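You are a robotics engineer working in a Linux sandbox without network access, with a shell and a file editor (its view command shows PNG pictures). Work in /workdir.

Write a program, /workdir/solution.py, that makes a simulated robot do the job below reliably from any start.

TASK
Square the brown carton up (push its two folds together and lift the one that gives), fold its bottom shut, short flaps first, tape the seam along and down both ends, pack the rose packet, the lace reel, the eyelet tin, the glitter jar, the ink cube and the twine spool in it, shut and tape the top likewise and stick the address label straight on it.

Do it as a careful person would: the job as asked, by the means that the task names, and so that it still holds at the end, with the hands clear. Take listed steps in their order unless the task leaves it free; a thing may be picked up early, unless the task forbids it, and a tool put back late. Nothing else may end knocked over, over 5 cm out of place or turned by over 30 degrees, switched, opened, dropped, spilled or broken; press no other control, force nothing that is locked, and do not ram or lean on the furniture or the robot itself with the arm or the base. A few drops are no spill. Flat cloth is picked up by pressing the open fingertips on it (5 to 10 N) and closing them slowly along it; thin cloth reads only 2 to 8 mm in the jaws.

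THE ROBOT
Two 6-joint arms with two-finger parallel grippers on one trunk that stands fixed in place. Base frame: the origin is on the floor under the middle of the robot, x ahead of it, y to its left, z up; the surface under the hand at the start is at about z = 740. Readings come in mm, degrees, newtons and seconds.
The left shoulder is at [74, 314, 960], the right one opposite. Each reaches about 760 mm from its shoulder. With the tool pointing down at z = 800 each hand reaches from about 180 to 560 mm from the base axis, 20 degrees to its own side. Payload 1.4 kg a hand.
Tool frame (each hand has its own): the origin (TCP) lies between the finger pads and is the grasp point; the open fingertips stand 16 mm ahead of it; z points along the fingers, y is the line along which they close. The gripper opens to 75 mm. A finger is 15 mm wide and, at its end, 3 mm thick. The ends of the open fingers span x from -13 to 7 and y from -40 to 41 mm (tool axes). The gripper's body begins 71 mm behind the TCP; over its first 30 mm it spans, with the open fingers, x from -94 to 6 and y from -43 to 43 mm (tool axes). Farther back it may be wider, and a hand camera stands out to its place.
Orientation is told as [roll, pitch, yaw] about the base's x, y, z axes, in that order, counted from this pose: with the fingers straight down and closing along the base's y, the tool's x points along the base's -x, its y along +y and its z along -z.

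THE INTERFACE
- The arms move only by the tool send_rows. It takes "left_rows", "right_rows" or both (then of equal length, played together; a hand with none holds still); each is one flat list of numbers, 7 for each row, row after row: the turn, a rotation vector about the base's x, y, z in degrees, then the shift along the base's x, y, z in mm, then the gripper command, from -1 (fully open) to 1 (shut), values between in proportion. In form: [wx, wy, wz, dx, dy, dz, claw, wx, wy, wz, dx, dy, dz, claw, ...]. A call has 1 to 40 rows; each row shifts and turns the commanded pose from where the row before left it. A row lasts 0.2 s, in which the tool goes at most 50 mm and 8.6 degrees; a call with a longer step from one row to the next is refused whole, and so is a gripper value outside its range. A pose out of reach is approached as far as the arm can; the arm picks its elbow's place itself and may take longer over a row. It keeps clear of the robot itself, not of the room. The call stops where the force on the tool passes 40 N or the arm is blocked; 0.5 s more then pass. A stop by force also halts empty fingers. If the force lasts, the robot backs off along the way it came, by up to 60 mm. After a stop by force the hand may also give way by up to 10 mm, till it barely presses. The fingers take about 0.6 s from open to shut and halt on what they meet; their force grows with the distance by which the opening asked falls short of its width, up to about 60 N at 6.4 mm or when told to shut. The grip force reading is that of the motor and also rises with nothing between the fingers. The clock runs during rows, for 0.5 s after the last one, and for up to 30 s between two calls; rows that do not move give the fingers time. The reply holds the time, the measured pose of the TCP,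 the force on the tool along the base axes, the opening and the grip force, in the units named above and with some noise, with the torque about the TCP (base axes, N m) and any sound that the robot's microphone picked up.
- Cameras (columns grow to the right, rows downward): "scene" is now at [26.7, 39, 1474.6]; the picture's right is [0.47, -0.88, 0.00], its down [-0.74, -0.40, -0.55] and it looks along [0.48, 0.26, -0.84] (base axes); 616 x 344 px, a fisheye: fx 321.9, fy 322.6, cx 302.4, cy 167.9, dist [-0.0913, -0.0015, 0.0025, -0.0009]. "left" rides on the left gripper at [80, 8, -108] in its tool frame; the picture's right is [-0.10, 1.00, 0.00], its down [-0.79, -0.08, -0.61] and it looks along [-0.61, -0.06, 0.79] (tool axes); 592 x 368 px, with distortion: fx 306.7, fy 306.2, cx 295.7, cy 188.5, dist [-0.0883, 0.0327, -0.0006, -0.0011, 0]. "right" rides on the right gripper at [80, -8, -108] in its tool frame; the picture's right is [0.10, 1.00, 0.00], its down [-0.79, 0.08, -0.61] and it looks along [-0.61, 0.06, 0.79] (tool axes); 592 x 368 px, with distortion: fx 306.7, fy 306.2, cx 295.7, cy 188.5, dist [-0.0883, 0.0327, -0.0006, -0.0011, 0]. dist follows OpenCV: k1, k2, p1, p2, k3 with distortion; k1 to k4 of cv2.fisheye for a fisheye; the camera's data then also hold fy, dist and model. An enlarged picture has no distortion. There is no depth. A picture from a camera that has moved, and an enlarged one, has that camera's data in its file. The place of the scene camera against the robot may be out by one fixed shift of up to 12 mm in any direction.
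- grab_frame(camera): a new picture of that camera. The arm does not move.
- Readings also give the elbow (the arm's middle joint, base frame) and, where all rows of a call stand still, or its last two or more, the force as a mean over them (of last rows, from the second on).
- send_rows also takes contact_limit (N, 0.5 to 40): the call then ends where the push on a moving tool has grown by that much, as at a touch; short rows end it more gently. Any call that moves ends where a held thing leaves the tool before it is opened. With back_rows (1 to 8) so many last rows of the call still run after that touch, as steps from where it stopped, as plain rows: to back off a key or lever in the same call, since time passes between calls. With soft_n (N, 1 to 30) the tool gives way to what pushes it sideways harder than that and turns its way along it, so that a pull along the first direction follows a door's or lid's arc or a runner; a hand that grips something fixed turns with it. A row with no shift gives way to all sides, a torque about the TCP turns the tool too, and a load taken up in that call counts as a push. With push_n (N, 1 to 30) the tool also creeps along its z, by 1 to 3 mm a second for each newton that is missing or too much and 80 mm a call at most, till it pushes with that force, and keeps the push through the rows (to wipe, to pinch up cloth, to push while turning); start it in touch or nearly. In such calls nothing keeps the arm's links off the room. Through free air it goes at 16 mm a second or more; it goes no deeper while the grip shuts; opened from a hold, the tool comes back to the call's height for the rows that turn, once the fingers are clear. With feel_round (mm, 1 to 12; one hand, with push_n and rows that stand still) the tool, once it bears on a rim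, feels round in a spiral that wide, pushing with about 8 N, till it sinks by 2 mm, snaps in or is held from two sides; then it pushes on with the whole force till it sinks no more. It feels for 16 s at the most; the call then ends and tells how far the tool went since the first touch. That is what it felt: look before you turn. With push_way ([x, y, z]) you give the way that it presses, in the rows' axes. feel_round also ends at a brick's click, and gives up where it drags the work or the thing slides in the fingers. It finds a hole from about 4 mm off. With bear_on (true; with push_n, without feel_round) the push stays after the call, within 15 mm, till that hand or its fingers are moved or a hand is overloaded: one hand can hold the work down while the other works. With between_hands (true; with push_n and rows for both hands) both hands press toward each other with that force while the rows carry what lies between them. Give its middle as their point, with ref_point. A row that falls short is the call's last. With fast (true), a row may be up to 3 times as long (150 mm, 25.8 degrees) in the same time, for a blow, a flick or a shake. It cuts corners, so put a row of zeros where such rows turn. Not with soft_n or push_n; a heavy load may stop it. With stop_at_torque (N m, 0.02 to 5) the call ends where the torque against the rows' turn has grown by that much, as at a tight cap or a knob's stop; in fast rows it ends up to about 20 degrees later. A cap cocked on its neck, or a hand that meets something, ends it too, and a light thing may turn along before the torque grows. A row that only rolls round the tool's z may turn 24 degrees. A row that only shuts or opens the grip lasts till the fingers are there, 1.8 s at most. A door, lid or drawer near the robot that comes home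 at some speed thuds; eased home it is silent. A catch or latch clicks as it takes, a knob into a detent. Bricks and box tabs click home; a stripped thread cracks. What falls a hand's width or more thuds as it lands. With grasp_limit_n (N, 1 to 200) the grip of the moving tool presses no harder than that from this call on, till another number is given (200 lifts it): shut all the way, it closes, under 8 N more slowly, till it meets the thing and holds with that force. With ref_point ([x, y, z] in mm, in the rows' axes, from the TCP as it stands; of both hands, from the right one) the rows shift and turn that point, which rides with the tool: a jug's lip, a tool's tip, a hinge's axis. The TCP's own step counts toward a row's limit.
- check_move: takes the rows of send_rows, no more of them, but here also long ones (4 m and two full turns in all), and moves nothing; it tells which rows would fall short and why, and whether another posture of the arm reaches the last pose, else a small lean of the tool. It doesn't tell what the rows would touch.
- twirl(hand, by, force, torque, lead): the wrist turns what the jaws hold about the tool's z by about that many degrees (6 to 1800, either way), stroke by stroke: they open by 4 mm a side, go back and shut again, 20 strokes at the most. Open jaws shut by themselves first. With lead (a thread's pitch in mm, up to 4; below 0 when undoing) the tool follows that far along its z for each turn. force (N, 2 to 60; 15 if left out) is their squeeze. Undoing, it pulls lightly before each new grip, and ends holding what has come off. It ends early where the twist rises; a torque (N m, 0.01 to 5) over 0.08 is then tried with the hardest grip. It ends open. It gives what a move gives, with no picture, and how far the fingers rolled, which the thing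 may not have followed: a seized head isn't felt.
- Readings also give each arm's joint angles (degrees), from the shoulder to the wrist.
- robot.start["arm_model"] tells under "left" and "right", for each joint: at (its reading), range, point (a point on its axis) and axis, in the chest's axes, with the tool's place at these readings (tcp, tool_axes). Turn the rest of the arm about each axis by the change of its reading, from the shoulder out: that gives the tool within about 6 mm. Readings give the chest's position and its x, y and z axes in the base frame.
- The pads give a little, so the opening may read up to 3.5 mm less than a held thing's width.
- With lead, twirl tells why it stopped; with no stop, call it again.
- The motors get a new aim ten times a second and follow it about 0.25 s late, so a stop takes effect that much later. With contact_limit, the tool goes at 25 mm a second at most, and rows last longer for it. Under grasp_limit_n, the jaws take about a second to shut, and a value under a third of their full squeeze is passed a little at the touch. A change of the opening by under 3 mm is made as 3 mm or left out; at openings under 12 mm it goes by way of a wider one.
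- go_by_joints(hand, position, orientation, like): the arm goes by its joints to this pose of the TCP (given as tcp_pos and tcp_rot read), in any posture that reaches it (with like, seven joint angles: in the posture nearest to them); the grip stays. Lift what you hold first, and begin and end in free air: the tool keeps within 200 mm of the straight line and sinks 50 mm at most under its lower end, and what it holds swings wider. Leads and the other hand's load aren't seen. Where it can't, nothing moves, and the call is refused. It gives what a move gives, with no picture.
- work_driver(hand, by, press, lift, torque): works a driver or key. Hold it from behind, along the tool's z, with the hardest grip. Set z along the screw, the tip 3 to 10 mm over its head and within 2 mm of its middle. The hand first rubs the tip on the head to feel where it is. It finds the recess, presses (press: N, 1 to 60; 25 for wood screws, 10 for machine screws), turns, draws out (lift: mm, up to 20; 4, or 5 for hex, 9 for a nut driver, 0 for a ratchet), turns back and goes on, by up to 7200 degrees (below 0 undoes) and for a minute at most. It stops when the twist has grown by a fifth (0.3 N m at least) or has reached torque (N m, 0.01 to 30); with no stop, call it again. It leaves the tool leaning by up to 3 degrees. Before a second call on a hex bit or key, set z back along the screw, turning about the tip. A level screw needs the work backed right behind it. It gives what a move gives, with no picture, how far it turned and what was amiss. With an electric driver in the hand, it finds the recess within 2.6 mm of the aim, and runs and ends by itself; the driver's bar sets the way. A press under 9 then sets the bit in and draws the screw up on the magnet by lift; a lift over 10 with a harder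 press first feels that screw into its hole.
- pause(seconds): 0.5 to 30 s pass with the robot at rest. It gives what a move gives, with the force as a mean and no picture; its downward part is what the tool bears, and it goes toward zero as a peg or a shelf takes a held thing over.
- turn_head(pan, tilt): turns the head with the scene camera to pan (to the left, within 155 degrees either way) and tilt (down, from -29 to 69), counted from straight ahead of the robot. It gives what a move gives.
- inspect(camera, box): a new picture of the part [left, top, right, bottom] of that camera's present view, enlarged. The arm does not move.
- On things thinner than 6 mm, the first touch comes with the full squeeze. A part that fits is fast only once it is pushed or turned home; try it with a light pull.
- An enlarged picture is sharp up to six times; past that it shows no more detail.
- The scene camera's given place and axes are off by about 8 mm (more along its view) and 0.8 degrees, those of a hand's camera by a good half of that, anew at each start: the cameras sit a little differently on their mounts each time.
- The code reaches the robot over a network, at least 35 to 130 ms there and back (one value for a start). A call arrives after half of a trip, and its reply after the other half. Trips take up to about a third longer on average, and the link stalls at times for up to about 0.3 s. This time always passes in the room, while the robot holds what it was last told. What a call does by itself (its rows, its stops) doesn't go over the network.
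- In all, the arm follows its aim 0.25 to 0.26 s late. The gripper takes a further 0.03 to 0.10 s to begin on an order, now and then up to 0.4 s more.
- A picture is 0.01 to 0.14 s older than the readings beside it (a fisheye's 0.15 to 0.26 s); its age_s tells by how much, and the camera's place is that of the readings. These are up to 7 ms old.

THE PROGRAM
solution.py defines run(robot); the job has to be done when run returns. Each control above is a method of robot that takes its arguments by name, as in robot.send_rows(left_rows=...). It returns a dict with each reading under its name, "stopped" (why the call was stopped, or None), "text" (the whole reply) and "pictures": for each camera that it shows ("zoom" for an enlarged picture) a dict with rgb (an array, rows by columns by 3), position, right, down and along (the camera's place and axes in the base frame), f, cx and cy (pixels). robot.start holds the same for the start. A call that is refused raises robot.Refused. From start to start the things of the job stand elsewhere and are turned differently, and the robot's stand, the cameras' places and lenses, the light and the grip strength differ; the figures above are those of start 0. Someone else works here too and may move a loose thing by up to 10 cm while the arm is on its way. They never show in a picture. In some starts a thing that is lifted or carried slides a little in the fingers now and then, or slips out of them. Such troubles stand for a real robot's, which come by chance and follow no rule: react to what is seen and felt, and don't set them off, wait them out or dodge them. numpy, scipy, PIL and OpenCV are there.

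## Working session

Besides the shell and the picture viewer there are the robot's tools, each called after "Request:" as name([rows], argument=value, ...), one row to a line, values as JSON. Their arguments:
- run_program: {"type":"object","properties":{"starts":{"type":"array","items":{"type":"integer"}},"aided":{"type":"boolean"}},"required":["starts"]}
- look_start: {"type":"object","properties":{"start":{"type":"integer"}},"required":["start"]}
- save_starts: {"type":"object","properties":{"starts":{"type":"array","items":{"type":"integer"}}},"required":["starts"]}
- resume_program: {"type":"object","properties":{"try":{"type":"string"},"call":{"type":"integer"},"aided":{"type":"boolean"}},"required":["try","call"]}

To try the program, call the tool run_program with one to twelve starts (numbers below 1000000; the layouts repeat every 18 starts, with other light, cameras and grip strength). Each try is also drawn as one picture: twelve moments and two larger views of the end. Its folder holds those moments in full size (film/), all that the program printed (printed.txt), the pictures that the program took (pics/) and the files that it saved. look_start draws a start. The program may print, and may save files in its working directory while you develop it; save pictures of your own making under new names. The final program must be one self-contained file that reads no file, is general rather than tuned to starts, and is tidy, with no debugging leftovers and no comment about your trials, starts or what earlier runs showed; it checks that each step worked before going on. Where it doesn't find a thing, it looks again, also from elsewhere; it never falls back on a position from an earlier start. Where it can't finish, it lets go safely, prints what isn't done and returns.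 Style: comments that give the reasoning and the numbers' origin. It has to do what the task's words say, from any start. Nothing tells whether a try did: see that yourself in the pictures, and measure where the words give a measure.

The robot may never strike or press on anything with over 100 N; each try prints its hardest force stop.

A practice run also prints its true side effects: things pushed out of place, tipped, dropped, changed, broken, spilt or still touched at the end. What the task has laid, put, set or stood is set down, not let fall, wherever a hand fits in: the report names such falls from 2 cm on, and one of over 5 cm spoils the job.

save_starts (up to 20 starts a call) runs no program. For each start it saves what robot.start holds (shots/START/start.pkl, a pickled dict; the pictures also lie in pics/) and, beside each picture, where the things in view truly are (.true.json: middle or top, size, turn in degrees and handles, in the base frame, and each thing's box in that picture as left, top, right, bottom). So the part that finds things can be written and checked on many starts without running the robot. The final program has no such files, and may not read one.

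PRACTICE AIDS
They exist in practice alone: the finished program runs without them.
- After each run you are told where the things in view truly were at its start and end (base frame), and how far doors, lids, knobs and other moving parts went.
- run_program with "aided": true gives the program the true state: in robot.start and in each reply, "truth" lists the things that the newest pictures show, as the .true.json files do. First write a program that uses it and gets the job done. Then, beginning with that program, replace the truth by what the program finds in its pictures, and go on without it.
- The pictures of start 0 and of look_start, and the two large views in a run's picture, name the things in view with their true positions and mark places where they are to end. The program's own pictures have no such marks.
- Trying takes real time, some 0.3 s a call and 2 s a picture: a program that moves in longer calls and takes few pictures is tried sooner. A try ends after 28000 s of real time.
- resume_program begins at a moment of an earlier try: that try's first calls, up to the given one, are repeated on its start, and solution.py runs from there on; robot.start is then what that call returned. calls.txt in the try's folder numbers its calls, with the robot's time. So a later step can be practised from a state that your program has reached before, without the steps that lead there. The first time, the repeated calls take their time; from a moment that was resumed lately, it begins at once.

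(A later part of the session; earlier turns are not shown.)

```bash
cd /workdir; sed -n 1,32p runs/094_start58/out.txt | cut -c1-220; echo ------; grep -v "^    f\|->" runs/092_start58/out.txt | cut -c1-200 | sed -n '1,25p;60,120p'; grep -l "slipped" runs/*/out.txt
```

```text
 ok calibrate 69 t131
 ok survey 78 t138
== find call 78 t138
  pick rose packet right 40 True 52.9 score 0.66 86
  put [337. 248.]
  pick lace reel right 10 True 48.1 score 0.79 99
   ! stopped 100 stopped in row 1 (right hand): the held thing left the tool; the commanded pose is now the measured 
PRINT At 198 s: the right arm was stopped on its way.
 line 1672, in make_room  line 1615, in move_aside  line 2743, in put  line 1501, in put  line 580, in travel
  @ trouble 101 t198 [413.0, -99.0, 742.0] -98.0 0 | r [0. 0. 0.] F[-1. -2. -1.] w19.4
  pick rose packet left 0 True 54.1 score 0.78 114
  put [305. 336.]
  pick ink cube left 0 True 49.6 score 0.41 126
  put [457. 256.]
  pick lace reel left 0 True 53.4 score 0.83 138
  put [345. 240.]
  flat [429.  -89.6] -96.3 [413.0, -99.0, 742.0]
  drag [429.  -89.6] -96.3 [417. -30.] -90.0 (((110.0, 0, 753.0), np.float64(106.54854329171155), 40), 8)
    f 148 r [ 422.2 -198.   765.5] F[0. 0. 0.] lag[-1.3 -0.1 -0.7] read[-1.  0.  1.] w75.0
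    f 149 r [ 422.2 -198.   755.5] F[ 0.  0. -3.] lag[-0.5  0.6  1.8] read[-6. -0. 13.] w75.0
    f 150 r [ 421.7 -197.4  757.3] F[ 0.  0. -8.] lag[1.  1.3 1.1] read[-5. -1. 11.] w75.0
    f 151 r [ 422.1 -138.5  757.3] F[-0.   3.2 -8. ] lag[ 2.4 -1.   0.7] read[-1. -4.  7.] w75.0
    f 152 r [ 422.1 -138.5  757.3] F[-0.9  3.6 -8. ] lag[ 2.5 -0.8  0.9] read[-0. -2.  8.] w75.0
    f 153 r [ 422.1 -138.5  757.3] F[-1.9  3.9 -8. ] lag[1.7 1.1 1.7] read[ 2. -1.  4.] w75.0
    f 154 r [ 422.1 -138.5  757.3] F[-2.5  3.6 -8. ] lag[1.5 2.3 1.9] read[ 3. -2.  4.] w75.0
    f 155 r [ 422.1 -138.5  757.3] F[-3.   2.8 -8. ] lag[0.9 2.5 2.1] read[ 4. -0.  4.] w75.0
    f 156 r [ 422.1 -138.5  757.3] F[-3.3  1.9 -8. ] lag[0.3 2.6 1.9] read[2. 0. 7.] w75.0
    f 157 r [ 419.7 -136.7  764.5] F[0. 0. 0.] lag[-0.1 -0.8  0.1] read[2. 1. 1.] w75.0
    f 158 r [ 394.7 -144.1  813.7] F[0. 0. 0.] lag[0.1 2.6 0.4] read[ 2.  1. -2.] w75.0
  flat [426.2 -39. ] -92.3 [412.0, -49.0, 742.0]
 ok make_room 161 t316
== room call 161 t316
------
 ok calibrate 69 t131
 ok survey 78 t136
== find call 78 t136
  pick rose packet right 40 True 52.9 score 0.66 85
  put [337. 248.]
  pick lace reel right 15 True 53.0 score 0.76 97
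  put [313. 160.]
  pick ink cube right 30 False 70.2 score 0.43 112
  pick ink cube left 0 True 49.6 score 0.40 119
  put [457. 256.]
  flat [428.7 -89.2] -96.2 [413.0, -99.0, 742.0]
  drag [428.7 -89.2] -96.2 [417. -30.] -90.0 (((110.0, -70, 753.0), np.float64(146.5399833199395), 40), 8)
  flat [429.9 -32.7] -94.3 [416.0, -43.0, 742.0]
  drag [429.9 -32.7] -94.3 [417. -30.] -90.0 (((110.0, -70, 753.0), np.float64(148.62775821361112), 40), 8)
  flat [422.7 -30.9] -91.9 [409.0, -41.0, 742.0]
 ok make_room 151 t301
== room call 151 t301
  flat [422.7 -30.9] -91.9 [409.0, -41.0, 742.0]
  @ pinned 168 t330 [412.0, -42.0, 742.0] -94.0 0 | l [-0.7 -2.4  0.8] F[ 0.  0. 13.] w74.0 | r [-0.4 -1.4  1.1] F[ 0. -0. -1.] w75.0
  @ primed 173 t340 [412.0, -39.0, 742.0] -93.0 0 lw=13.8 | l [-1.2 -1.   0.6] F[ 0.  1. 13.] w74.0 | r [ 1.  -2.8 -2.9] F[-2. -1.  0.] w75.0
  @ stop 182 t358 [411.0, -35.0, 749.0] -93.0 4 lw=4.6 | l [ 0.4 -0.8  1.4] F[ 2.  0. 10.] w0.0 | r [ 0.2 -2.  -2.5] F[-2.  1. -1.] w75.0
  @ push 185 t363 [412.0, -28.0, 759.0] -93.0 8 lw=11.6 | l [ 1.5  4.9 -3. ] F[1. 2. 5.] w0.0 | r [-1.3 -8.8 -6.5] F[-3. -9.  2.] w75.0
  @ push 187 t364 [412.0, -29.0, 748.0] -93.0 3 lw=25.9 | l [ 1.5  5.5 -3.4] F[2. 6. 5.] w0.0 | r [-0.9 -0.1 -0.7] F[-3. -4.  1.] w75.0
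  @ push 190 t375 [412.0, -33.0, 755.0] -93.0 6 lw=15.4 | l [ 1.9  5.3 -3.3] F[-4.  1.  7.] w0.0 | r [ 0.9 -0.6 -0.1] F[-2.  1.  1.] w75.0
  @ push 195 t386 [411.0, -34.0, 742.0] -93.0 0 lw=7.4 | l [ 1.4  4.9 -3.3] F[-3.  3.  5.] w0.0 | r [-1.9 10.7  3.4] F[ 3. -2. -0.] w0.0
  @ longs 296 t623 [374.0, -142.0, 876.0] -2.0 90 bbf=90.4 fbf=90.4 rbf=96.2 lbf=96 rw=87.7 lw=87.7 | l [-0.6  4.6 -2. ] F[-3.  3. 10.] w0.0 | r [-0.9 -5.1 -2. ] F[-0. -3. 11.] w0.0
  see 302 [394.8 -46.8] -0.2 corner 87.2 [93.  92.1] [50.7 52.1]  score 0.86 off 2 0
  @ seen 303 t639 [374.0, -143.0, 876.0] -2.0 90
  @ longs 306 t650 [374.0, -141.0, 876.0] -2.0 90 bbf=90.4 rbf=96.2 lbf=96 fbf=51.4 rw=87.7 lw=87.7 | l [-1.   1.8 -1.6] F[-3.  2.  8.] w0.0
  @ longs 309 t658 [374.0, -142.0, 876.0] -2.0 90 bbf=90.4 fbf=90.4 rbf=96.2 lbf=96 rw=87.7 lw=87.7 | l [-0.7  1.6 -1.6] F[-2.  1.  7.] w0.0 | r [ 0.3 -0.5 -1.9] F[-5. -1.  6.] w0.0
  @ astride 313 t669 [374.0, -142.0, 876.0] -2.0 90 fbf=90.4 lbf=96 lw=87.7 bbf=90.4 rbf=96.2 rw=87.7 | l [ 2.9 -6.5  1.8] F[-0.  0. 10.] w75.0 | r [ 0.4 -0.6 -1.6] F[-1.  0.  7.] w0.0
  look over 317 lag [-1.8 -0.4  1.3] w 74.3 [332.0, -355.0, 769.0] [[306.0, -446.0, 769.0]] 63.0 0
  still tape gun True score 0.74 off 2 0
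   ! stopped 327 stopped in row 6 (right hand): the held thing left the tool; the commanded pose is now the measured 
PRINT At 693 s: the right arm was stopped on its way.
 line 2211, in tape_shut  line 2258, in tape_seam  line 565, in travel
  @ trouble 328 t693 [377.0, -147.0, 876.0] -2.0 90 lbf=96 lw=87.8 fbf=85.8 bbf=86.5 rbf=96.2 | l [  8.6 -12.4   8.9] F[-1.  1.  5.] w75.0 | r [0. 0. 0.] F[-1.  0.  0.] w0.0
  look over 345 lag [ 1.  -2.   1.1] w 75.0 [371.0, -354.0, 769.0] [[391.0, -447.0, 769.0]] 92.0 0
  still tape gun True score 0.71 off 7 0
  see 361 [414.7 -81.2] -8.5 corner 87.3 [93.  92.1] [52.8 52.1]  score 0.78 off 40 8
  @ seen 362 t778 [380.0, -175.0, 876.0] -10.0 90 | l [ 17.5 -17.6  16.5] F[-0. -1.  0.] w75.0
  drag [414.7 -81.2] -8.5 [395. -45.] 0.0 (((0, 5, 929.25), -35, 35), 12)
  see 379 [380.3 -15.8] 4.1 corner 87.3 [93.  92.2] [52.8 54.1]  score 0.77 off 33 4
  @ seen 380 t811 [367.0, -111.0, 876.0] 3.0 90 | l [ 17.8 -18.8  16. ] F[0. 1. 0.] w75.0
  @ longs 383 t822 [368.0, -112.0, 876.0] 3.0 90 fbf=90.4 rbf=96.1 lbf=95.9 bbf=53.5 rw=87.7 lw=87.7 | l [ 17.9 -18.8  16.1] F[-0.  0.  0.] w75.0 | r [ 0.3 -0.8 -1.7] F[ 3. -1.  8.] w0.0
  @ longs 386 t830 [368.0, -112.0, 876.0] 3.0 90 fbf=90.4 bbf=81 rbf=96.1 lbf=95.9 rw=87.7 lw=87.7 | l [ 21.  -15.5  11.5] F[-2.  0.  2.] w0.0 | r [ 0.5 -0.7 -1.6] F[ 1. -0.  7.] w0.0
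  @ astride 390 t841 [367.0, -112.0, 876.0] 3.0 90 fbf=90.4 lbf=95.9 bbf=83.3 rbf=96.1 lw=87.7 rw=87.7 | l [ 12.7 -16.4  12.8] F[ 1. -2.  4.] w74.6 | r [ 0.4 -0.6 -1.6] F[0. 0. 8.] w0.0
PRINT At 841 s: the long flaps do not go down.
 line 2208, in tape_shut  line 2054, in hold_shut
  @ trouble 391 t841 [367.0, -112.0, 876.0] 3.0 90 fbf=90.4 lbf=95.9 bbf=83.3 rbf=96.1 lw=87.7 rw=87.7 | l [ 12.7 -16.4  12.8] F[ 1. -2.  4.] w74.6 | r [ 0.4 -0.6 -1.6] F[0. 0. 8.] w0.0
  File "solution.py", line 2584, in shut_and_tape
  File "solution.py", line 2702, in attempt
  File "solution.py", line 1268, in attempt
  File "solution.py", line 2208, in tape_shut
  File "solution.py", line 2054, in hold_shut
<run_path>.Trouble: the long flaps do not go down
  @ fail 397 t861 [372.0, -134.0, 876.0] -2.0 90 | l [ 14.9 -16.7  17.3] F[ 0. -1. -0.] w74.6
== fail call 397 t861
real 990
```

```bash
cd /workdir; cat src/07_things.py
```

```text
# --------------------------------------------------------------------------- loose things

# Colours as Cameras.hues gives them (the table is zero): the mean, and how far from it counts.
WHITE = vec((0.17, -0.12, 0.55), (0.12, 0.12, 0.28))
PALE = vec((0.19, -0.11, 0.20), (0.12, 0.11, 0.70))
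TEAL = vec((-0.30, -0.09, -0.10), (0.20, 0.14, 0.80))
PINK = vec((0.55, -0.29, 0.08), (0.18, 0.14, 0.45))
GOLD = vec((0.45, 0.65, -0.25), (0.25, 0.33, 0.70))
PURPLE = vec((0.57, -0.80, -0.60), (0.33, 0.40, 1.00))
GLARING_PURPLE = vec((0.40, -0.62, -0.30), (0.30, 0.38, 1.00))
WOOD = vec((0.41, 0.25, 0.07), (0.14, 0.15, 0.40))
RED = vec((1.25, -0.08, -0.90), (0.42, 0.25, 0.90))
GLARING_RED = vec((1.05, -0.08, -0.70), (0.50, 0.21, 1.10))
BOARD_COLOUR = vec((0.42, 0.21, -0.50), (0.20, 0.19, 3.00))
BLACK = vec((0.20, -0.15, -1.50), (0.25, 0.20, 0.75))


class Patch:
    """A level disc (size: radius) or rectangle (size: half sides) of one colour on a thing."""

    def __init__(self, colour, height, size, centre=(0, 0), hole=None):
        self.colour, self.height, self.size, self.centre, self.hole = colour, height, size, centre, hole
        self.radius = norm(vec(*centre)) + norm(np.atleast_1d(size))

    def pattern(self, cells, cell):
        """Weights that score 1 where the patch has its colour and a 4 mm rim round it has not."""
        def beyond(size):
            return norm(cells - self.centre) - size if np.isscalar(size) else (np.abs(cells - self.centre) - size).max(-1)

        outward = beyond(self.size)
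        if self.hole is not None:
            outward = np.maximum(outward, -beyond(self.hole))
        inside = np.clip(0.5 - outward / cell, 0, 1)
        rim = np.clip(0.5 - (outward - 4) / cell, 0, 1) - inside
        inside *= 0.1 + np.exp(np.minimum(outward, 0) / 4)        # the edge tells most about the place
        return (inside / inside.sum() - rim / rim.sum()).astype(np.float32)


class Thing:
    """Something to be found and handled.

    It looks the same when turned by `symmetry` (0 if round).  A match has to score `least`,
    which is about two thirds of what it scores in plain view.  A hand's camera looks for the
    patches `close_up`, if there are any.
    """

    def __init__(self, name, size, symmetry, least, patches, close_up=None):
        self.name, self.size, self.symmetry = name, vec(*size), symmetry
        self.least, self.patches, self.close_up = least, patches, close_up or patches
        self.hard_to_see = False
        self.least_room = 1           # that a grasp must leave; it grows when the hand has met something
        self.radius = norm(self.size[:2]) / 2 if symmetry else size[0] / 2
        self.height = size[2]
        self.place = None

    def outline(self, place):
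        """Points round its foot."""
        square = vec(*[point for point in itertools.product((-1, 0, 1), (-1, 0, 1), [0]) if any(point)])
        return place(0, 0, TABLE + 10) + (square if self.symmetry else unit(square)) * self.size / 2 @ place.axes.T

    def blocks(self, place=None):
        """A box round it, or two crossed ones for a round thing."""
        place, half = place or self.place, self.size / 2
        if self.symmetry:
            return [Block(place(0, 0, TABLE + half[2]), place.axes, half)]
        return [Block(place(0, 0, TABLE + half[2]), turn(EZ, yaw), half * (0.95, 0.5, 1)) for yaw in (0, 60, 120)]


class Gun(Thing):
    """The tape gun on its side.  Its frame: the handle's middle, u toward the roller."""

    def blocks(self, place=None):
        place = place or self.place
        parts = ((3, 0, 65, 13), (127, 28, 50, 50), (205, -16, 42, 32), (52, 38, 18, 28))
        return [Block(place(u, v, TABLE + 29), place.axes, (a, b, 29)) for u, v, a, b in parts]


def things_of_the_job():
    """Sizes and marks as measured in pictures."""
    return (
        Thing("rose packet", (85, 52, 34), 180, 0.45,
              [Patch(WHITE, 34, (37, 21)), Patch(TEAL, 34, (42.5, 26), hole=(37, 21))]),
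        Thing("lace reel", (54, 54, 26), 0, 0.57, [Patch(WHITE, 26, 17.5), Patch(PINK, 26, 27, hole=17.5)]),
        Thing("eyelet tin", (52, 52, 26), 0, 0.6, [Patch(PALE, 26, 25.5)]),
        Thing("ink cube", (50, 50, 24), 90, 0.28, [Patch(PURPLE, 24, (25, 25)), Patch(PURPLE, 2, (25, 25))],
              [Patch(GLARING_PURPLE, 24, (25, 25)), Patch(GLARING_PURPLE, 2, (25, 25))]),
        Thing("glitter jar", (45, 45, 39), 0, 0.52, [Patch(WHITE, 40, 16), Patch(GOLD, 40, 22.5, hole=16)],
              [Patch(PALE, 40, 16), Patch(GOLD, 40, 22.5, hole=16)]),
        Thing("twine spool", (46, 46, 38), 0, 0.65, [Patch(WOOD, 38, 23)]),
        Gun("tape gun", (307, 125, 58), 360, 0.45,
            [Patch(RED, 57, 36, (127, 27.5)), Patch(BLACK, 55, 12.5, (233, -33)), Patch(RED, 42, (62, 12), (3, 0))],
            [Patch(GLARING_RED, 57, 36, (127, 27.5)), Patch(GLARING_RED, 42, (62, 12), (3, 0))]),
        Thing("address label", (114, 76, 75), 180, 0.55, [Patch(WHITE, 75, (57, 38))]))


class Terrain:
    """Where the table ends and where it holds things that are none of the job's."""

    XS, YS, CELL = np.arange(120, 880, 4), np.arange(-860, 620, 4), 4
    HEIGHT = TABLE + 62               # of the stapler, the tallest of those near the work

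    def __init__(self, eyes, survey, known):
        points = grid(self.XS, self.YS, [TABLE])[:, :, 0]
        bare = eyes.is_table(survey, eyes.plan_view(survey, self.XS, self.YS)).astype(np.uint8)
        table = np.zeros_like(bare)
        cv2.fillConvexPoly(table, cv2.convexHull(cv2.findNonZero(cv2.morphologyEx(bare, cv2.MORPH_OPEN, np.ones((7, 7))))), 1)
        for block in known:
            grown = Block(block.centre, block.axes, block.half + 8)
            bare |= np.isfinite(grown.entry(survey.position, points - survey.position))
        others = cv2.morphologyEx((1 - bare) & (table | (points[..., 0] > 620)), cv2.MORPH_OPEN, np.ones((4, 4)))
        self.to_edge, self.to_others = (self.CELL * (cv2.distanceTransform(free, cv2.DIST_L2, 5) - 0.5)
                                        for free in (table, 1 - others))
        self.near_edge = float(points[:, np.abs(self.YS + 50) < 200][table[:, np.abs(self.YS + 50) < 200] > 0, 0].min())

    def read(self, distances, points):
        return sample(distances, (points[..., 1::-1] - (self.YS[0], self.XS[0])) / self.CELL)

    def distance(self, points):
        return np.hypot(np.maximum(self.read(self.to_others, points), 0), np.maximum(points[..., 2] - self.HEIGHT, 0))


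class Eyes(Cameras):
    """Finds things in pictures."""

    def likeness(self, view, rgb, colour):
        spread = colour[1] * ((1.25, 1.25, 2.2) if view.arm else 1)         # a hand shades what it looks at
        red, blue, green = self.table_hues[view.camera] + colour[0]
        lit = 1.2 * np.exp(green + vec(red, 0, -blue))                      # in strong light it washes out
        misses = self.hues(view, rgb) - colour[0]
        miss = np.minimum(*[(((misses - shift) / spread)**2).sum(-1) for shift in (0, hue(np.minimum(lit, 255)) - hue(lit))])
        return (1 / (1 + miss**3)).astype(np.float32)

    def match(self, view, thing, centre, reach, cell, yaws, base=TABLE, taken=()):
        """Lays each patch's plane out flat and slides the patch over it: best score and place."""
        patches = thing.close_up if view.arm else thing.patches
        span = int(max(patch.radius for patch in patches) / cell) + int(6 / cell)
        ticks = [np.arange(-n - span, n + span + 1) * cell for n in (np.ones(2) * reach / cell).astype(int)]
        xs, ys = centre[0] + ticks[0], centre[1] + ticks[1]
        cells = grid(*[np.arange(-span, span + 1) * cell] * 2)
        letters = np.ones((1 + 2 * int(1.6 / cell),) * 2)         # closing wipes out the print
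        maps = [cv2.morphologyEx(self.likeness(view, self.plan_view(view, xs, ys, base + patch.height), patch.colour),
                                 cv2.MORPH_CLOSE, letters) for patch in patches]
        spots = grid(xs[span:-span], ys[span:-span], [TABLE])[:, :, 0]
        free = np.ones(spots.shape[:2], bool)
        for block in taken:
            free &= block.distance(spots) > 10
        best = (-1, None)
        for yaw in yaws:
            own = cells @ Place(ZERO, yaw).axes[:2, :2]
            scores = free * np.mean([cv2.matchTemplate(image, patch.pattern(own, cell), cv2.TM_CCORR)
                                     for image, patch in zip(maps, patches)], 0)
            if scores.max() > best[0]:
                best = scores.max(), Place(spots[np.unravel_index(scores.argmax(), free.shape)], yaw)
        return best

    def find(self, view, thing, centre, reach, yaws=None, base=TABLE, taken=()):
        """A thing's place within `reach` of a point, coarsely and then finely; None if not there."""
        size = max(patch.radius for patch in thing.patches)
        step = 200 / size if thing.symmetry else 0                # degrees that move its rim 3.5 mm
        low, high = yaws or (0, thing.symmetry)
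        place = self.match(view, thing, centre, reach, 2, np.arange(low, high + 0.1, step or 1), base, taken)[1]
        for reach, cell, part in ((5, 1, 0.33), (2, 0.5, 0.1)):
            turns = np.unique(place.yaw + step * part * np.arange(-3, 4))
            score, place = self.match(view, thing, place.centre, reach, cell, turns, base)
        self.score = score
        return place if score > thing.least * (0.8 if view.arm else 1) else None

    def contour(self, view, carton):
        """The carton's outline in a view: plate numbers, points in the plates' frames, and for each
        the way along the edge and the way out.  Only points that nothing hides or backs are kept."""
        plates, rows = carton.plates(), []
        for number, plate in enumerate(plates):
            eye = (view.position - plate.centre) @ plate.axes
            for along, out, side, face in itertools.product((0, 1), (0, 1), (-1, 1), (-1, 1)):
                if along != out and (eye[out] * side > plate.half[out]) != (eye[2] * face > plate.half[2]):
                    count = int(plate.half[along] / 4)
                    points = np.zeros((count, 3)) + plate.half * (side * np.eye(3)[out] + face * EZ)
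                    points[:, along] = np.linspace(4 - plate.half[along], plate.half[along] - 4, count)
                    rows += [np.r_[number, point, np.eye(3)[along], side * np.eye(3)[out] + face * EZ] for point in points]
        rows = np.array(rows)
        points, tangents, normals = on_plates(plates, rows)
        pixels, across = across_edges(view, points, tangents, 0.3 * normals)
        rays = view.rays(pixels + 2 * across)
        clear = np.isinf([plate.entry(view.position, view.rays(pixels + k * across)) for plate in plates for k in (2, 7)]).all(0)
        for arm in self.rig.arms:
            centres, radii = arm.balls(arm.joints)
            clear &= (norm(np.cross(rays[:, None], centres - view.position)) > radii + 6).all(1)
        return rows[clear & view.shows(points, 8)]

    def fit_carton(self, view, carton, loose, reach, most_twist):
        """Shifts, turns and bends the carton's model onto its outline; also tells what share of that fits."""
        board = cv2.GaussianBlur(self.likeness(view, cv2.GaussianBlur(view.rgb, (0, 0), 0.8), BOARD_COLOUR), (0, 0), 0.8)

        def outline(model, rows):
            points, tangents, normals = on_plates(model.plates(), rows)
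            return across_edges(view, points, tangents, 0.3 * normals)

        rows = self.contour(view, carton)
        points, across = on_plates(carton.plates(), rows)[0], outline(carton, rows)[1]
        shifts = grid(*[np.arange(-reach, reach + 1, 5)] * 2, [0]).reshape(-1, 1, 3)
        best = (-1, None)
        for twist in np.linspace(-most_twist, most_twist, max(11, most_twist // 3 + 1)):
            pixels = view.pixels(carton.place.centre + (points - carton.place.centre) @ turn(EZ, twist).T + shifts)
            scores = (sample(board, pixels - 7 * across) * (1 - sample(board, pixels + 7 * across))).sum(1)
            if scores.max() > best[0]:
                best = scores.max(), carton.but(place=carton.place.moved((*shifts[scores.argmax(), 0, :2], twist)))
        carton, values = best[1], np.zeros(8)
        spreads = vec(15, 15, 5, *[15 if name in loose else 1 for name in ("corner", "short", "short", "long", "long")])
        for pixel_reach in (25, 16, 9, 5, 3):
            rows = self.contour(view, carton.varied(values))
            pixels, across = outline(carton.varied(values), rows)
            steps = np.arange(-pixel_reach - 2, pixel_reach + 2.1, 0.5)
            offsets, heights = steepest(-np.gradient(profiles(board, pixels, across, steps), 0.5, axis=1), steps, pixel_reach)
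            good = (heights > 0.12) & (np.abs(offsets) < pixel_reach)
            if good.sum() < 20:
                return 0, None
            found = (pixels + offsets[:, None] * across)[good]
            values = fit(lambda v: ((view.pixels(on_plates(carton.varied(v).plates(), rows[good])[0]) - found) * across[good]).sum(1),
                         values, spreads, pixel_reach / 2.5, rounds=2)
        self.score, self.seen = good.mean(), (view, pixels, good)
        return good.mean(), carton.varied(values)

    def survey(self, low=(170, -820), high=(830, 570)):
        """Enlarged scene pictures of a part of the table, joined as if seen straight down."""
        counts = np.ceil(np.subtract(high, low) / 380).astype(int)
        xs, ys = (np.linspace(a, b, n + 1) for a, b, n in zip(low, high, counts))
        return self.stitch([self.take(around=grid(xs[i:i + 2] + (-15, 15), ys[j:j + 2] + (-15, 15), [TABLE]).reshape(-1, 3))
                            for i in range(counts[0]) for j in range(counts[1])], low, high)

    def stitch(self, tiles, low, high, cell=0.7):
        xs, ys = np.arange(low[0], high[0] + 90, cell), np.arange(low[1] - 60, high[1] + 60, cell)
        rgb = 0
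        for view in [self.corrected(self.latest["scene"])] + tiles:
            plan = self.plan_view(view, xs, ys)
            rgb = np.where(plan.any(-1, keepdims=True), plan, rgb)
        x, y, z = view.position
        joined = View(dict(rgb=rgb, position=view.position, right=EY, down=EX, along=-EZ, f=(z - TABLE) / cell,
                           cx=(y - ys[0]) / cell, cy=(x - xs[0]) / cell))
        joined.camera, joined.arm = "scene", None
        return joined
```

```bash
cd /workdir; cat src/05_carton.py src/11_fold.py src/14_label.py
```

```text
# ----------------------------------------------------------------------------- the carton

# Measured in pictures: inner length and width, the board, the walls' heights and the flaps.
LENGTH, WIDTH, BOARD = 240.0, 170.0, 3.5
LONG_WALL, SHORT_WALL, FLAP = 101.0, 94.0, 86.5
FLAP_SLIT = 3.0                       # each flap ends this far short of the corners


class Carton:
    """The carton as twelve plates.

    Lying, its place is the middle of the wall that it lies on, with u from the left fold to
    the right one and the bottom flaps at -v.  Standing, its place is its middle, u along it.
    `corner` is the angle between the walls at the left fold, `short` and `long` are how far
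    the upper flaps are folded in; the lower ones are open or shut.  `on_end` is the standing
    carton after a quarter turn about v.
    """

    on_end = False

    def __init__(self, place, lying=False, corner=90.0, shut_below=False, short=(0, 0), long=(0, 0)):
        self.place, self.lying, self.corner, self.shut_below = place, lying, corner, shut_below
        self.short, self.long = tuple(short), tuple(long)

    def but(self, **changes):
        other = copy.copy(self)
        vars(other).update(changes)
        return other

    def varied(self, values):
        """Changed in x, y, yaw, the corner, the two short flaps and the two long ones."""
        return self.but(place=self.place.moved(values), corner=self.corner + values[3],
                        short=tuple(self.short + values[4:6]), long=tuple(self.long + values[6:8]))

    @property
    def middle(self):
        """Height of the middle of the standing carton's walls."""
        return TABLE + LONG_WALL / 2 + (BOARD / 2 if self.shut_below else FLAP)

    @property
    def rim(self):
        """Height of the hinges of the upper long flaps."""
        return self.middle + LONG_WALL / 2

    @property
    def top(self):
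        return self.rim + BOARD / 2

    def plates(self):
        u, v = self.place.u, self.place.v
        if self.lying:
            tube, side = -v, u * cos(self.corner) + EZ * sin(self.corner)
            first = self.place(-LENGTH / 2, 0, TABLE + BOARD)
        else:
            tube, side = EZ, u * cos(self.corner) + v * sin(self.corner)
            first = self.place(0, 0, self.middle) - u * LENGTH / 2 - side * WIDTH / 2
        corners = first + np.cumsum([ZERO, u * LENGTH, side * WIDTH, -u * LENGTH], 0)
        plates = []
        for i, folded in enumerate((self.long[0], self.short[1], self.long[1], self.short[0])):
            edge = corners[(i + 1) % 4] - corners[i]
            along, height = unit(edge), (LONG_WALL, SHORT_WALL)[i % 2]
            outward = np.cross(along, tube)
            centre = corners[i] + edge / 2 + outward * BOARD / 2
            plates.append(Block(centre, np.c_[along, tube, outward], (norm(edge) / 2, height / 2, BOARD / 2)))
            for end, angle in ((1, folded), (-1, 90 * self.shut_below)):
                way = end * tube * cos(angle) - outward * sin(angle)
                plates.append(Block(centre + end * tube * height / 2 + way * FLAP / 2,
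                                    np.c_[along, way, np.cross(along, way)],
                                    (norm(edge) / 2 - FLAP_SLIT, FLAP / 2, BOARD / 2)))
        if self.on_end:
            tipped, old, new = turn(v, 90), self.place(0, 0, self.middle), self.place(0, 0, TABLE + LENGTH / 2 + BOARD)
            return [Block(new + tipped @ (plate.centre - old), tipped @ plate.axes, plate.half) for plate in plates]
        return plates


def on_plates(plates, rows):
    """Rows of plate number, point, tangent and normal, taken from the plates' frames to the base's."""
    numbers = rows[:, 0].astype(int)
    axes = np.array([plate.axes for plate in plates])[numbers]
    points, tangents, normals = np.einsum("nij,nkj->kni", axes, rows[:, 1:].reshape(-1, 3, 3))
    return points + np.array([plate.centre for plate in plates])[numbers], tangents, normals


# ------------------------------------------------------------- standing up, folding flaps

PINCH = 20                            # N on the board


class Folding(Squaring):
    """Stands the carton up, turns it and folds its upper flaps.

    A hand can only push a flap sideways, for the far flap is out of reach from behind.  So the
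    short flaps are folded with the carton crosswise, and the long ones after a quarter turn.
    """

    def pinch(self, aim, depth):
        """Takes a flap with the left hand."""
        rig, arm = self.rig, self.left
        rig.travel(arm, aim.back(depth), 48)
        rig.move(arm, aim.back(depth / 2))
        rig.settle(arm, within=1.5)
        rig.move(arm, aim)
        if not 1.5 < rig.grip(arm, 0, PINCH) < 6:
            self.unpinch(-depth * aim.axes[:, 2])
            raise Trouble("the fingers missed the carton's flap")

    def unpinch(self, retreat):
        self.rig.grip(self.left, 45)
        self.rig.shift(self.left, retreat)

    def stand_up(self):
        """Lifts the lying tube by its upper bottom flap and sets it on end, bottom up."""
        place, corner = self.carton.place, self.carton.corner
        middle = place(WIDTH / 2 * cos(corner), 0, TABLE + BOARD + WIDTH / 2)
        tip = place(20 + WIDTH * cos(corner), -110, TABLE + WIDTH * sin(corner) + 1.5 * BOARD)
        flat = tool_axes(place.v * cos(50) + place.u * sin(50), -place.u)      # in the flap's plane

        def carrying(tipped, share, lift):
            rotation = turn(EZ, share * (-90 - place.yaw)) @ turn(-place.u, tipped)
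            height = TABLE + (LONG_WALL / 2 + FLAP) * sin(tipped) + (WIDTH / 2 + BOARD) * cos(tipped) + lift
            centre = at_height(middle + share * (self.work - middle), height)
            return Aim(centre + rotation @ (tip - middle), rotation @ flat).pushing(1.1 * EZ, centre)

        # The hand cannot lie level here, so it bends the flap up till the tube follows.
        self.pinch(Aim(tip, turn(-place.u, 18) @ flat), 52)
        self.mark("pinched")
        stages = ((14, 0, 6), (25, 0.3, 15), (45, 0.7, 22), (65, 1, 22), (85, 1, 20), (90, 1, 15))
        self.rig.move(self.left, *[carrying(*stage) for stage in stages], step=12)
        self.rig.move(self.left, carrying(90, 1, 1).slack(), step=4)
        self.unpinch(42 * EZ + 50 * EY)
        self.note_carton(Carton(Place(self.work, -90), corner=corner))
        self.see_carton(["corner"])

    def erect(self):
        if self.carton.corner > 7:                              # not the first go
            place = self.carton.place if self.carton.lying else self.flat_place
            self.see_carton(["corner"], [Carton(Place(self.work, -90))]
                            + [Carton(place, lying=True, corner=corner) for corner in (3, 20, 40, 65, 90)])
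        if self.carton.lying and self.carton.corner < 82:
            self.square_up()
        if self.carton.lying:
            self.stand_up()

    def on_flap(self, outward, hinge, radius, angle, lean, camera_side, force, away=0):
        """A shut hand on a flap that is folded in by `angle`, `radius` from its hinge."""
        along, normal = EZ * cos(angle) - outward * sin(angle), outward * cos(angle) + EZ * sin(angle)
        tip = hinge + radius * along + (4 + away) * normal
        return Aim(tip, leaning(-outward, lean, camera_side)).pushing(-force * normal)

    def on_shorts(self, angles, away=0):
        carton, paths = self.carton, {}
        for arm in self.rig.arms:
            outward = carton.place.u * arm.side * np.sign(carton.place.u[1])
            hinge = carton.place(0, 0, carton.middle + SHORT_WALL / 2) + outward * (LENGTH + BOARD) / 2
            # The hand rights itself to stay off the rim, but leans enough to clear the other hand.
            paths[arm] = [self.on_flap(outward, hinge, 62, angle, np.interp(angle, (0, 90, 130, 150, 170), (55, 35, 30, 22, 12)),
                                       outward, 0 if away else np.interp(angle, (0, 60), (0, 3.5)),
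                                       away + np.interp(angle, (100, 140), (0, 3))) for angle in angles]
        return paths

    def fold_shorts(self, deepest):
        """A crease keeps about 0.6 of the angle it was held at, so the flaps go far into the box."""
        rig = self.rig
        self.see_carton()
        for arm, (aim,) in self.on_shorts([0], 40).items():
            rig.travel(arm, aim, 0)
        rig.follow(self.on_shorts([0, 15, 30, 45, 60, 75, 90, 105, 120, 135, 147, deepest]), step=7)
        rig.wait(10)
        self.mark("shorts")
        rig.follow(self.on_shorts([147, 135, 120, 105, 90]), step=10)
        rig.follow(self.on_shorts([80, 60], 25), step=12)
        self.note_carton(self.carton.but(short=(92, 92)))

    def bring(self, yaw, centre, lift):
        """Takes the standing carton to a place, crosswise (yaw 90) or lengthwise (180).

        It is held by the long flap that is on the far side in the one, on the left in the other.
        """
        end = Place(centre, yaw)

        def holding(share, up):
            place = Place(start.centre + share * (end.centre - start.centre), start.yaw + share * (end.yaw - start.yaw))
            return Aim(place(20, -(WIDTH + BOARD) / 2, self.carton.rim + FLAP - 24 + up), leaning(-place.u, 50))

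        for _ in range(3):
            seen = self.see_carton().place
            start = Place(seen.centre, 135 + wrap(seen.yaw - 135, 180))
            distance, twist = start.off(end)
            if distance < 14 and twist < 6:
                return
            self.pinch(holding(0, 0), 75)
            self.rig.move(self.left, *[holding(share, lift) for share in np.linspace(0, 1, 7)], step=12)
            self.rig.move(self.left, holding(1, 0), step=4)
            self.unpinch(42 * EZ + 50 * end.u)
            self.note_carton(self.carton.but(place=Place(end.centre, seen.yaw + end.yaw - start.yaw)))
        raise Trouble("the carton does not stay where it is put")

    def seam(self):
        """The carton's place with u pointing away from the robot."""
        return Place(self.carton.place.centre, wrap(self.carton.place.yaw, 180))

    def on_longs(self, arms, angles, away=0):
        place, paths = self.seam(), {}
        for arm in arms:
            outward = place.v * arm.side
            hinge = place(0, arm.side * (WIDTH + BOARD) / 2, self.carton.rim)
            paths[arm] = [self.on_flap(outward, hinge, 55, angle, np.interp(angle, (0, 90), (55, 40)), -place.u,
                                       0 if away else np.interp(angle, (0, 60, 80, 90), (0, 4, 6, 10)), away) for angle in angles]
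        return paths

    def fold_longs(self, *arms, start=0):
        """Takes the long flaps on these hands' sides down, and keeps them down."""
        for arm, (aim,) in self.on_longs(arms, [start], 40).items():
            self.rig.travel(arm, aim, 0)
        self.rig.follow(self.on_longs(arms, [angle for angle in (0, 15, 30, 45, 60, 70, 80, 90) if angle >= start]), step=6, rest=2)
        self.mark("longs")

    def see_longs(self):
        """How far the long flap on each hand's side is folded: not yet, sprung back, or taped."""
        carton = self.carton.but(place=self.seam())
        pairs = [*itertools.product((0, 52), repeat=2), (90, 90)]
        return dict(zip((self.right, self.left), self.see_carton(["long"], [carton.but(long=pair) for pair in pairs]).long))

    def crease_longs(self):
        """Folds both long flaps and lets them spring back, for only a look tells whether they went
        down: one that jams on a short flap just pushes the carton aside."""
        self.fold_longs(*self.rig.arms)
        self.rig.wait(3)
        self.rig.follow(self.on_longs(self.rig.arms, [75, 60, 45]))
        self.rig.follow(self.on_longs(self.rig.arms, [40], 35))

    def astride(self, across, above, force=0):
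        """The left hand with one open finger on each long flap, near the robot's end of the seam."""
        return self.pressing(self.seam(), (-77, across + 5, self.carton.top - 2 + above), -35, 35).pushing(-force * EZ)

    def hold_shut(self, folded):
        """Ends with the left hand holding both long flaps down.  The one that is folded farther goes
        first; it keeps the short flaps out of the other's way."""
        rig, left, right = self.rig, self.left, self.right
        for arm in sorted(rig.arms, key=lambda arm: -folded[arm]):
            self.fold_longs(arm, start=45 if folded[arm] > 30 else 0)
        rig.move(left, *self.on_longs([left], [75, 60])[left], *self.on_longs([left], [50], 35)[left], step=10)
        left.jaws = FULL_OPEN
        rig.move(left, self.astride(8, 80), step=20)
        rig.move(left, self.astride(8, 35), self.astride(0, 1), self.astride(0, 0, 14), step=5, rest=1)
        self.mark("astride")
        if norm(left.lag) > 11:                                 # 4 to 7 mm on shut flaps
            raise Trouble("the long flaps do not go down")
        self.note_carton(self.carton.but(long=(90, 90)))
        rig.move(right, right.aim.slack().shifted(25 * EZ - 10 * self.seam().v), step=6)
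        rig.shift(right, 40 * EZ - 120 * self.seam().v, step=25)

    def slide_to(self, centre):
        """Puts the carton lengthwise again once its long flaps are folded and offer no hold."""
        place, goal = self.seam(), Place(centre, 0)
        distance, twist = place.off(goal)
        if distance > 25 or twist > 9:
            hold = (0, 5, self.carton.top), -35, 35
            self.rig.travel(self.left, self.pressing(place, *hold).shifted(85 * EZ), FULL_OPEN)
            self.drag(self.left, place, goal, hold, 12)
            self.note_carton(self.carton.but(place=goal))
            self.see_longs()


# ------------------------------------------------------------------------------ the label

class Labelling(Packing):
    """Sticks the label where the instruction card shows it: lengthwise, midway along one flap."""

    def take_label(self):
        """Pinches the 22 mm that jut out of the feeder, and peels the rest off."""
        rig, arm = self.rig, self.right
        self.look_for(self.label)
        feeder = self.feeder()
        aim = Aim(feeder(-45, 0, TABLE + self.label.height), leaning(feeder.u, 65, -feeder.v))
        rig.travel(arm, aim.shifted(12 * EZ - 50 * feeder.u), 30)
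        rig.move(arm, aim.shifted(-20 * feeder.u))
        rig.settle(arm)
        rig.move(arm, aim, step=5)
        rig.settle(arm, within=1.2)
        rig.grip(arm, 0, PINCH)
        self.mark("label")
        rig.move(arm, aim.shifted(15 * EZ), aim.shifted(50 * EZ - 10 * feeder.u), step=4)
        rig.move(arm, aim.shifted(130 * EZ - 70 * feeder.u))
        arm.take(vec((0, 0, 35, 42), (0, 20, 80, 45)))
        rig.obstacles[self.label.name] = []
        if arm.width < 0.2:
            arm.release()
            raise Trouble("the fingers missed the label")

    def lay_label(self):
        """The drooping far edge sticks first; the hand then swings down round it and slips out."""
        rig, arm, place = self.rig, self.right, self.seam()

        def at(u, above):
            return Aim(place(u, -43, self.carton.top + above), leaning(place.u, 62, -place.v))

        rig.travel(arm, at(-15, 125))
        rig.move(arm, at(-15, 85))
        rig.settle(arm)
        rig.move(arm, at(-19, 64), at(-29, 45), at(-37, 25), at(-42, 9), step=3)
        arm.jaws = 12
        arm.release()
        rig.move(arm, at(-42, 14), rest=5)
        rig.move(arm, at(-55, 13), at(-75, 14), step=3)
        rig.move(arm, at(-110, 70))

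    def label_on_carton(self):
        place, top = self.see_carton().place, self.carton.top
        view = self.eyes.take(around=[place(u, v, top) for u in (-140, 140) for v in (-110, 110)])
        return self.eyes.find(view, self.label, place.centre, 80, base=top - self.label.height)

    def stick_label(self):
        rig, arm = self.rig, self.right
        if not self.label_on_carton():
            if not len(arm.cargo) or arm.width < 0.2:
                self.take_label()
            self.lay_label()
        found = self.label_on_carton()
        if not found:
            raise Trouble("the label is not on the carton")
        place = Place(found.centre, wrap(found.yaw, 180))
        # Dabs, for wiping would drag the carton along.
        dabs = [self.pressing(place, (u, 0, self.carton.top), 0, 15) for u in np.linspace(46, -46, 5)]
        rig.travel(arm, dabs[0].shifted(60 * EZ), 44)
        for aim in dabs:
            rig.move(arm, aim.shifted(8 * EZ))
            rig.bear(arm, aim, -10 * EZ)
            self.mark("dab")
            rig.lift_off(arm, 10 * EZ)
        rig.shift(arm, 50 * EZ)
        askew = abs(wrap(place.yaw - self.carton.place.yaw, 180))
        if askew > 5:
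            print(f"The label sits {askew:.0f} degrees askew.")
```

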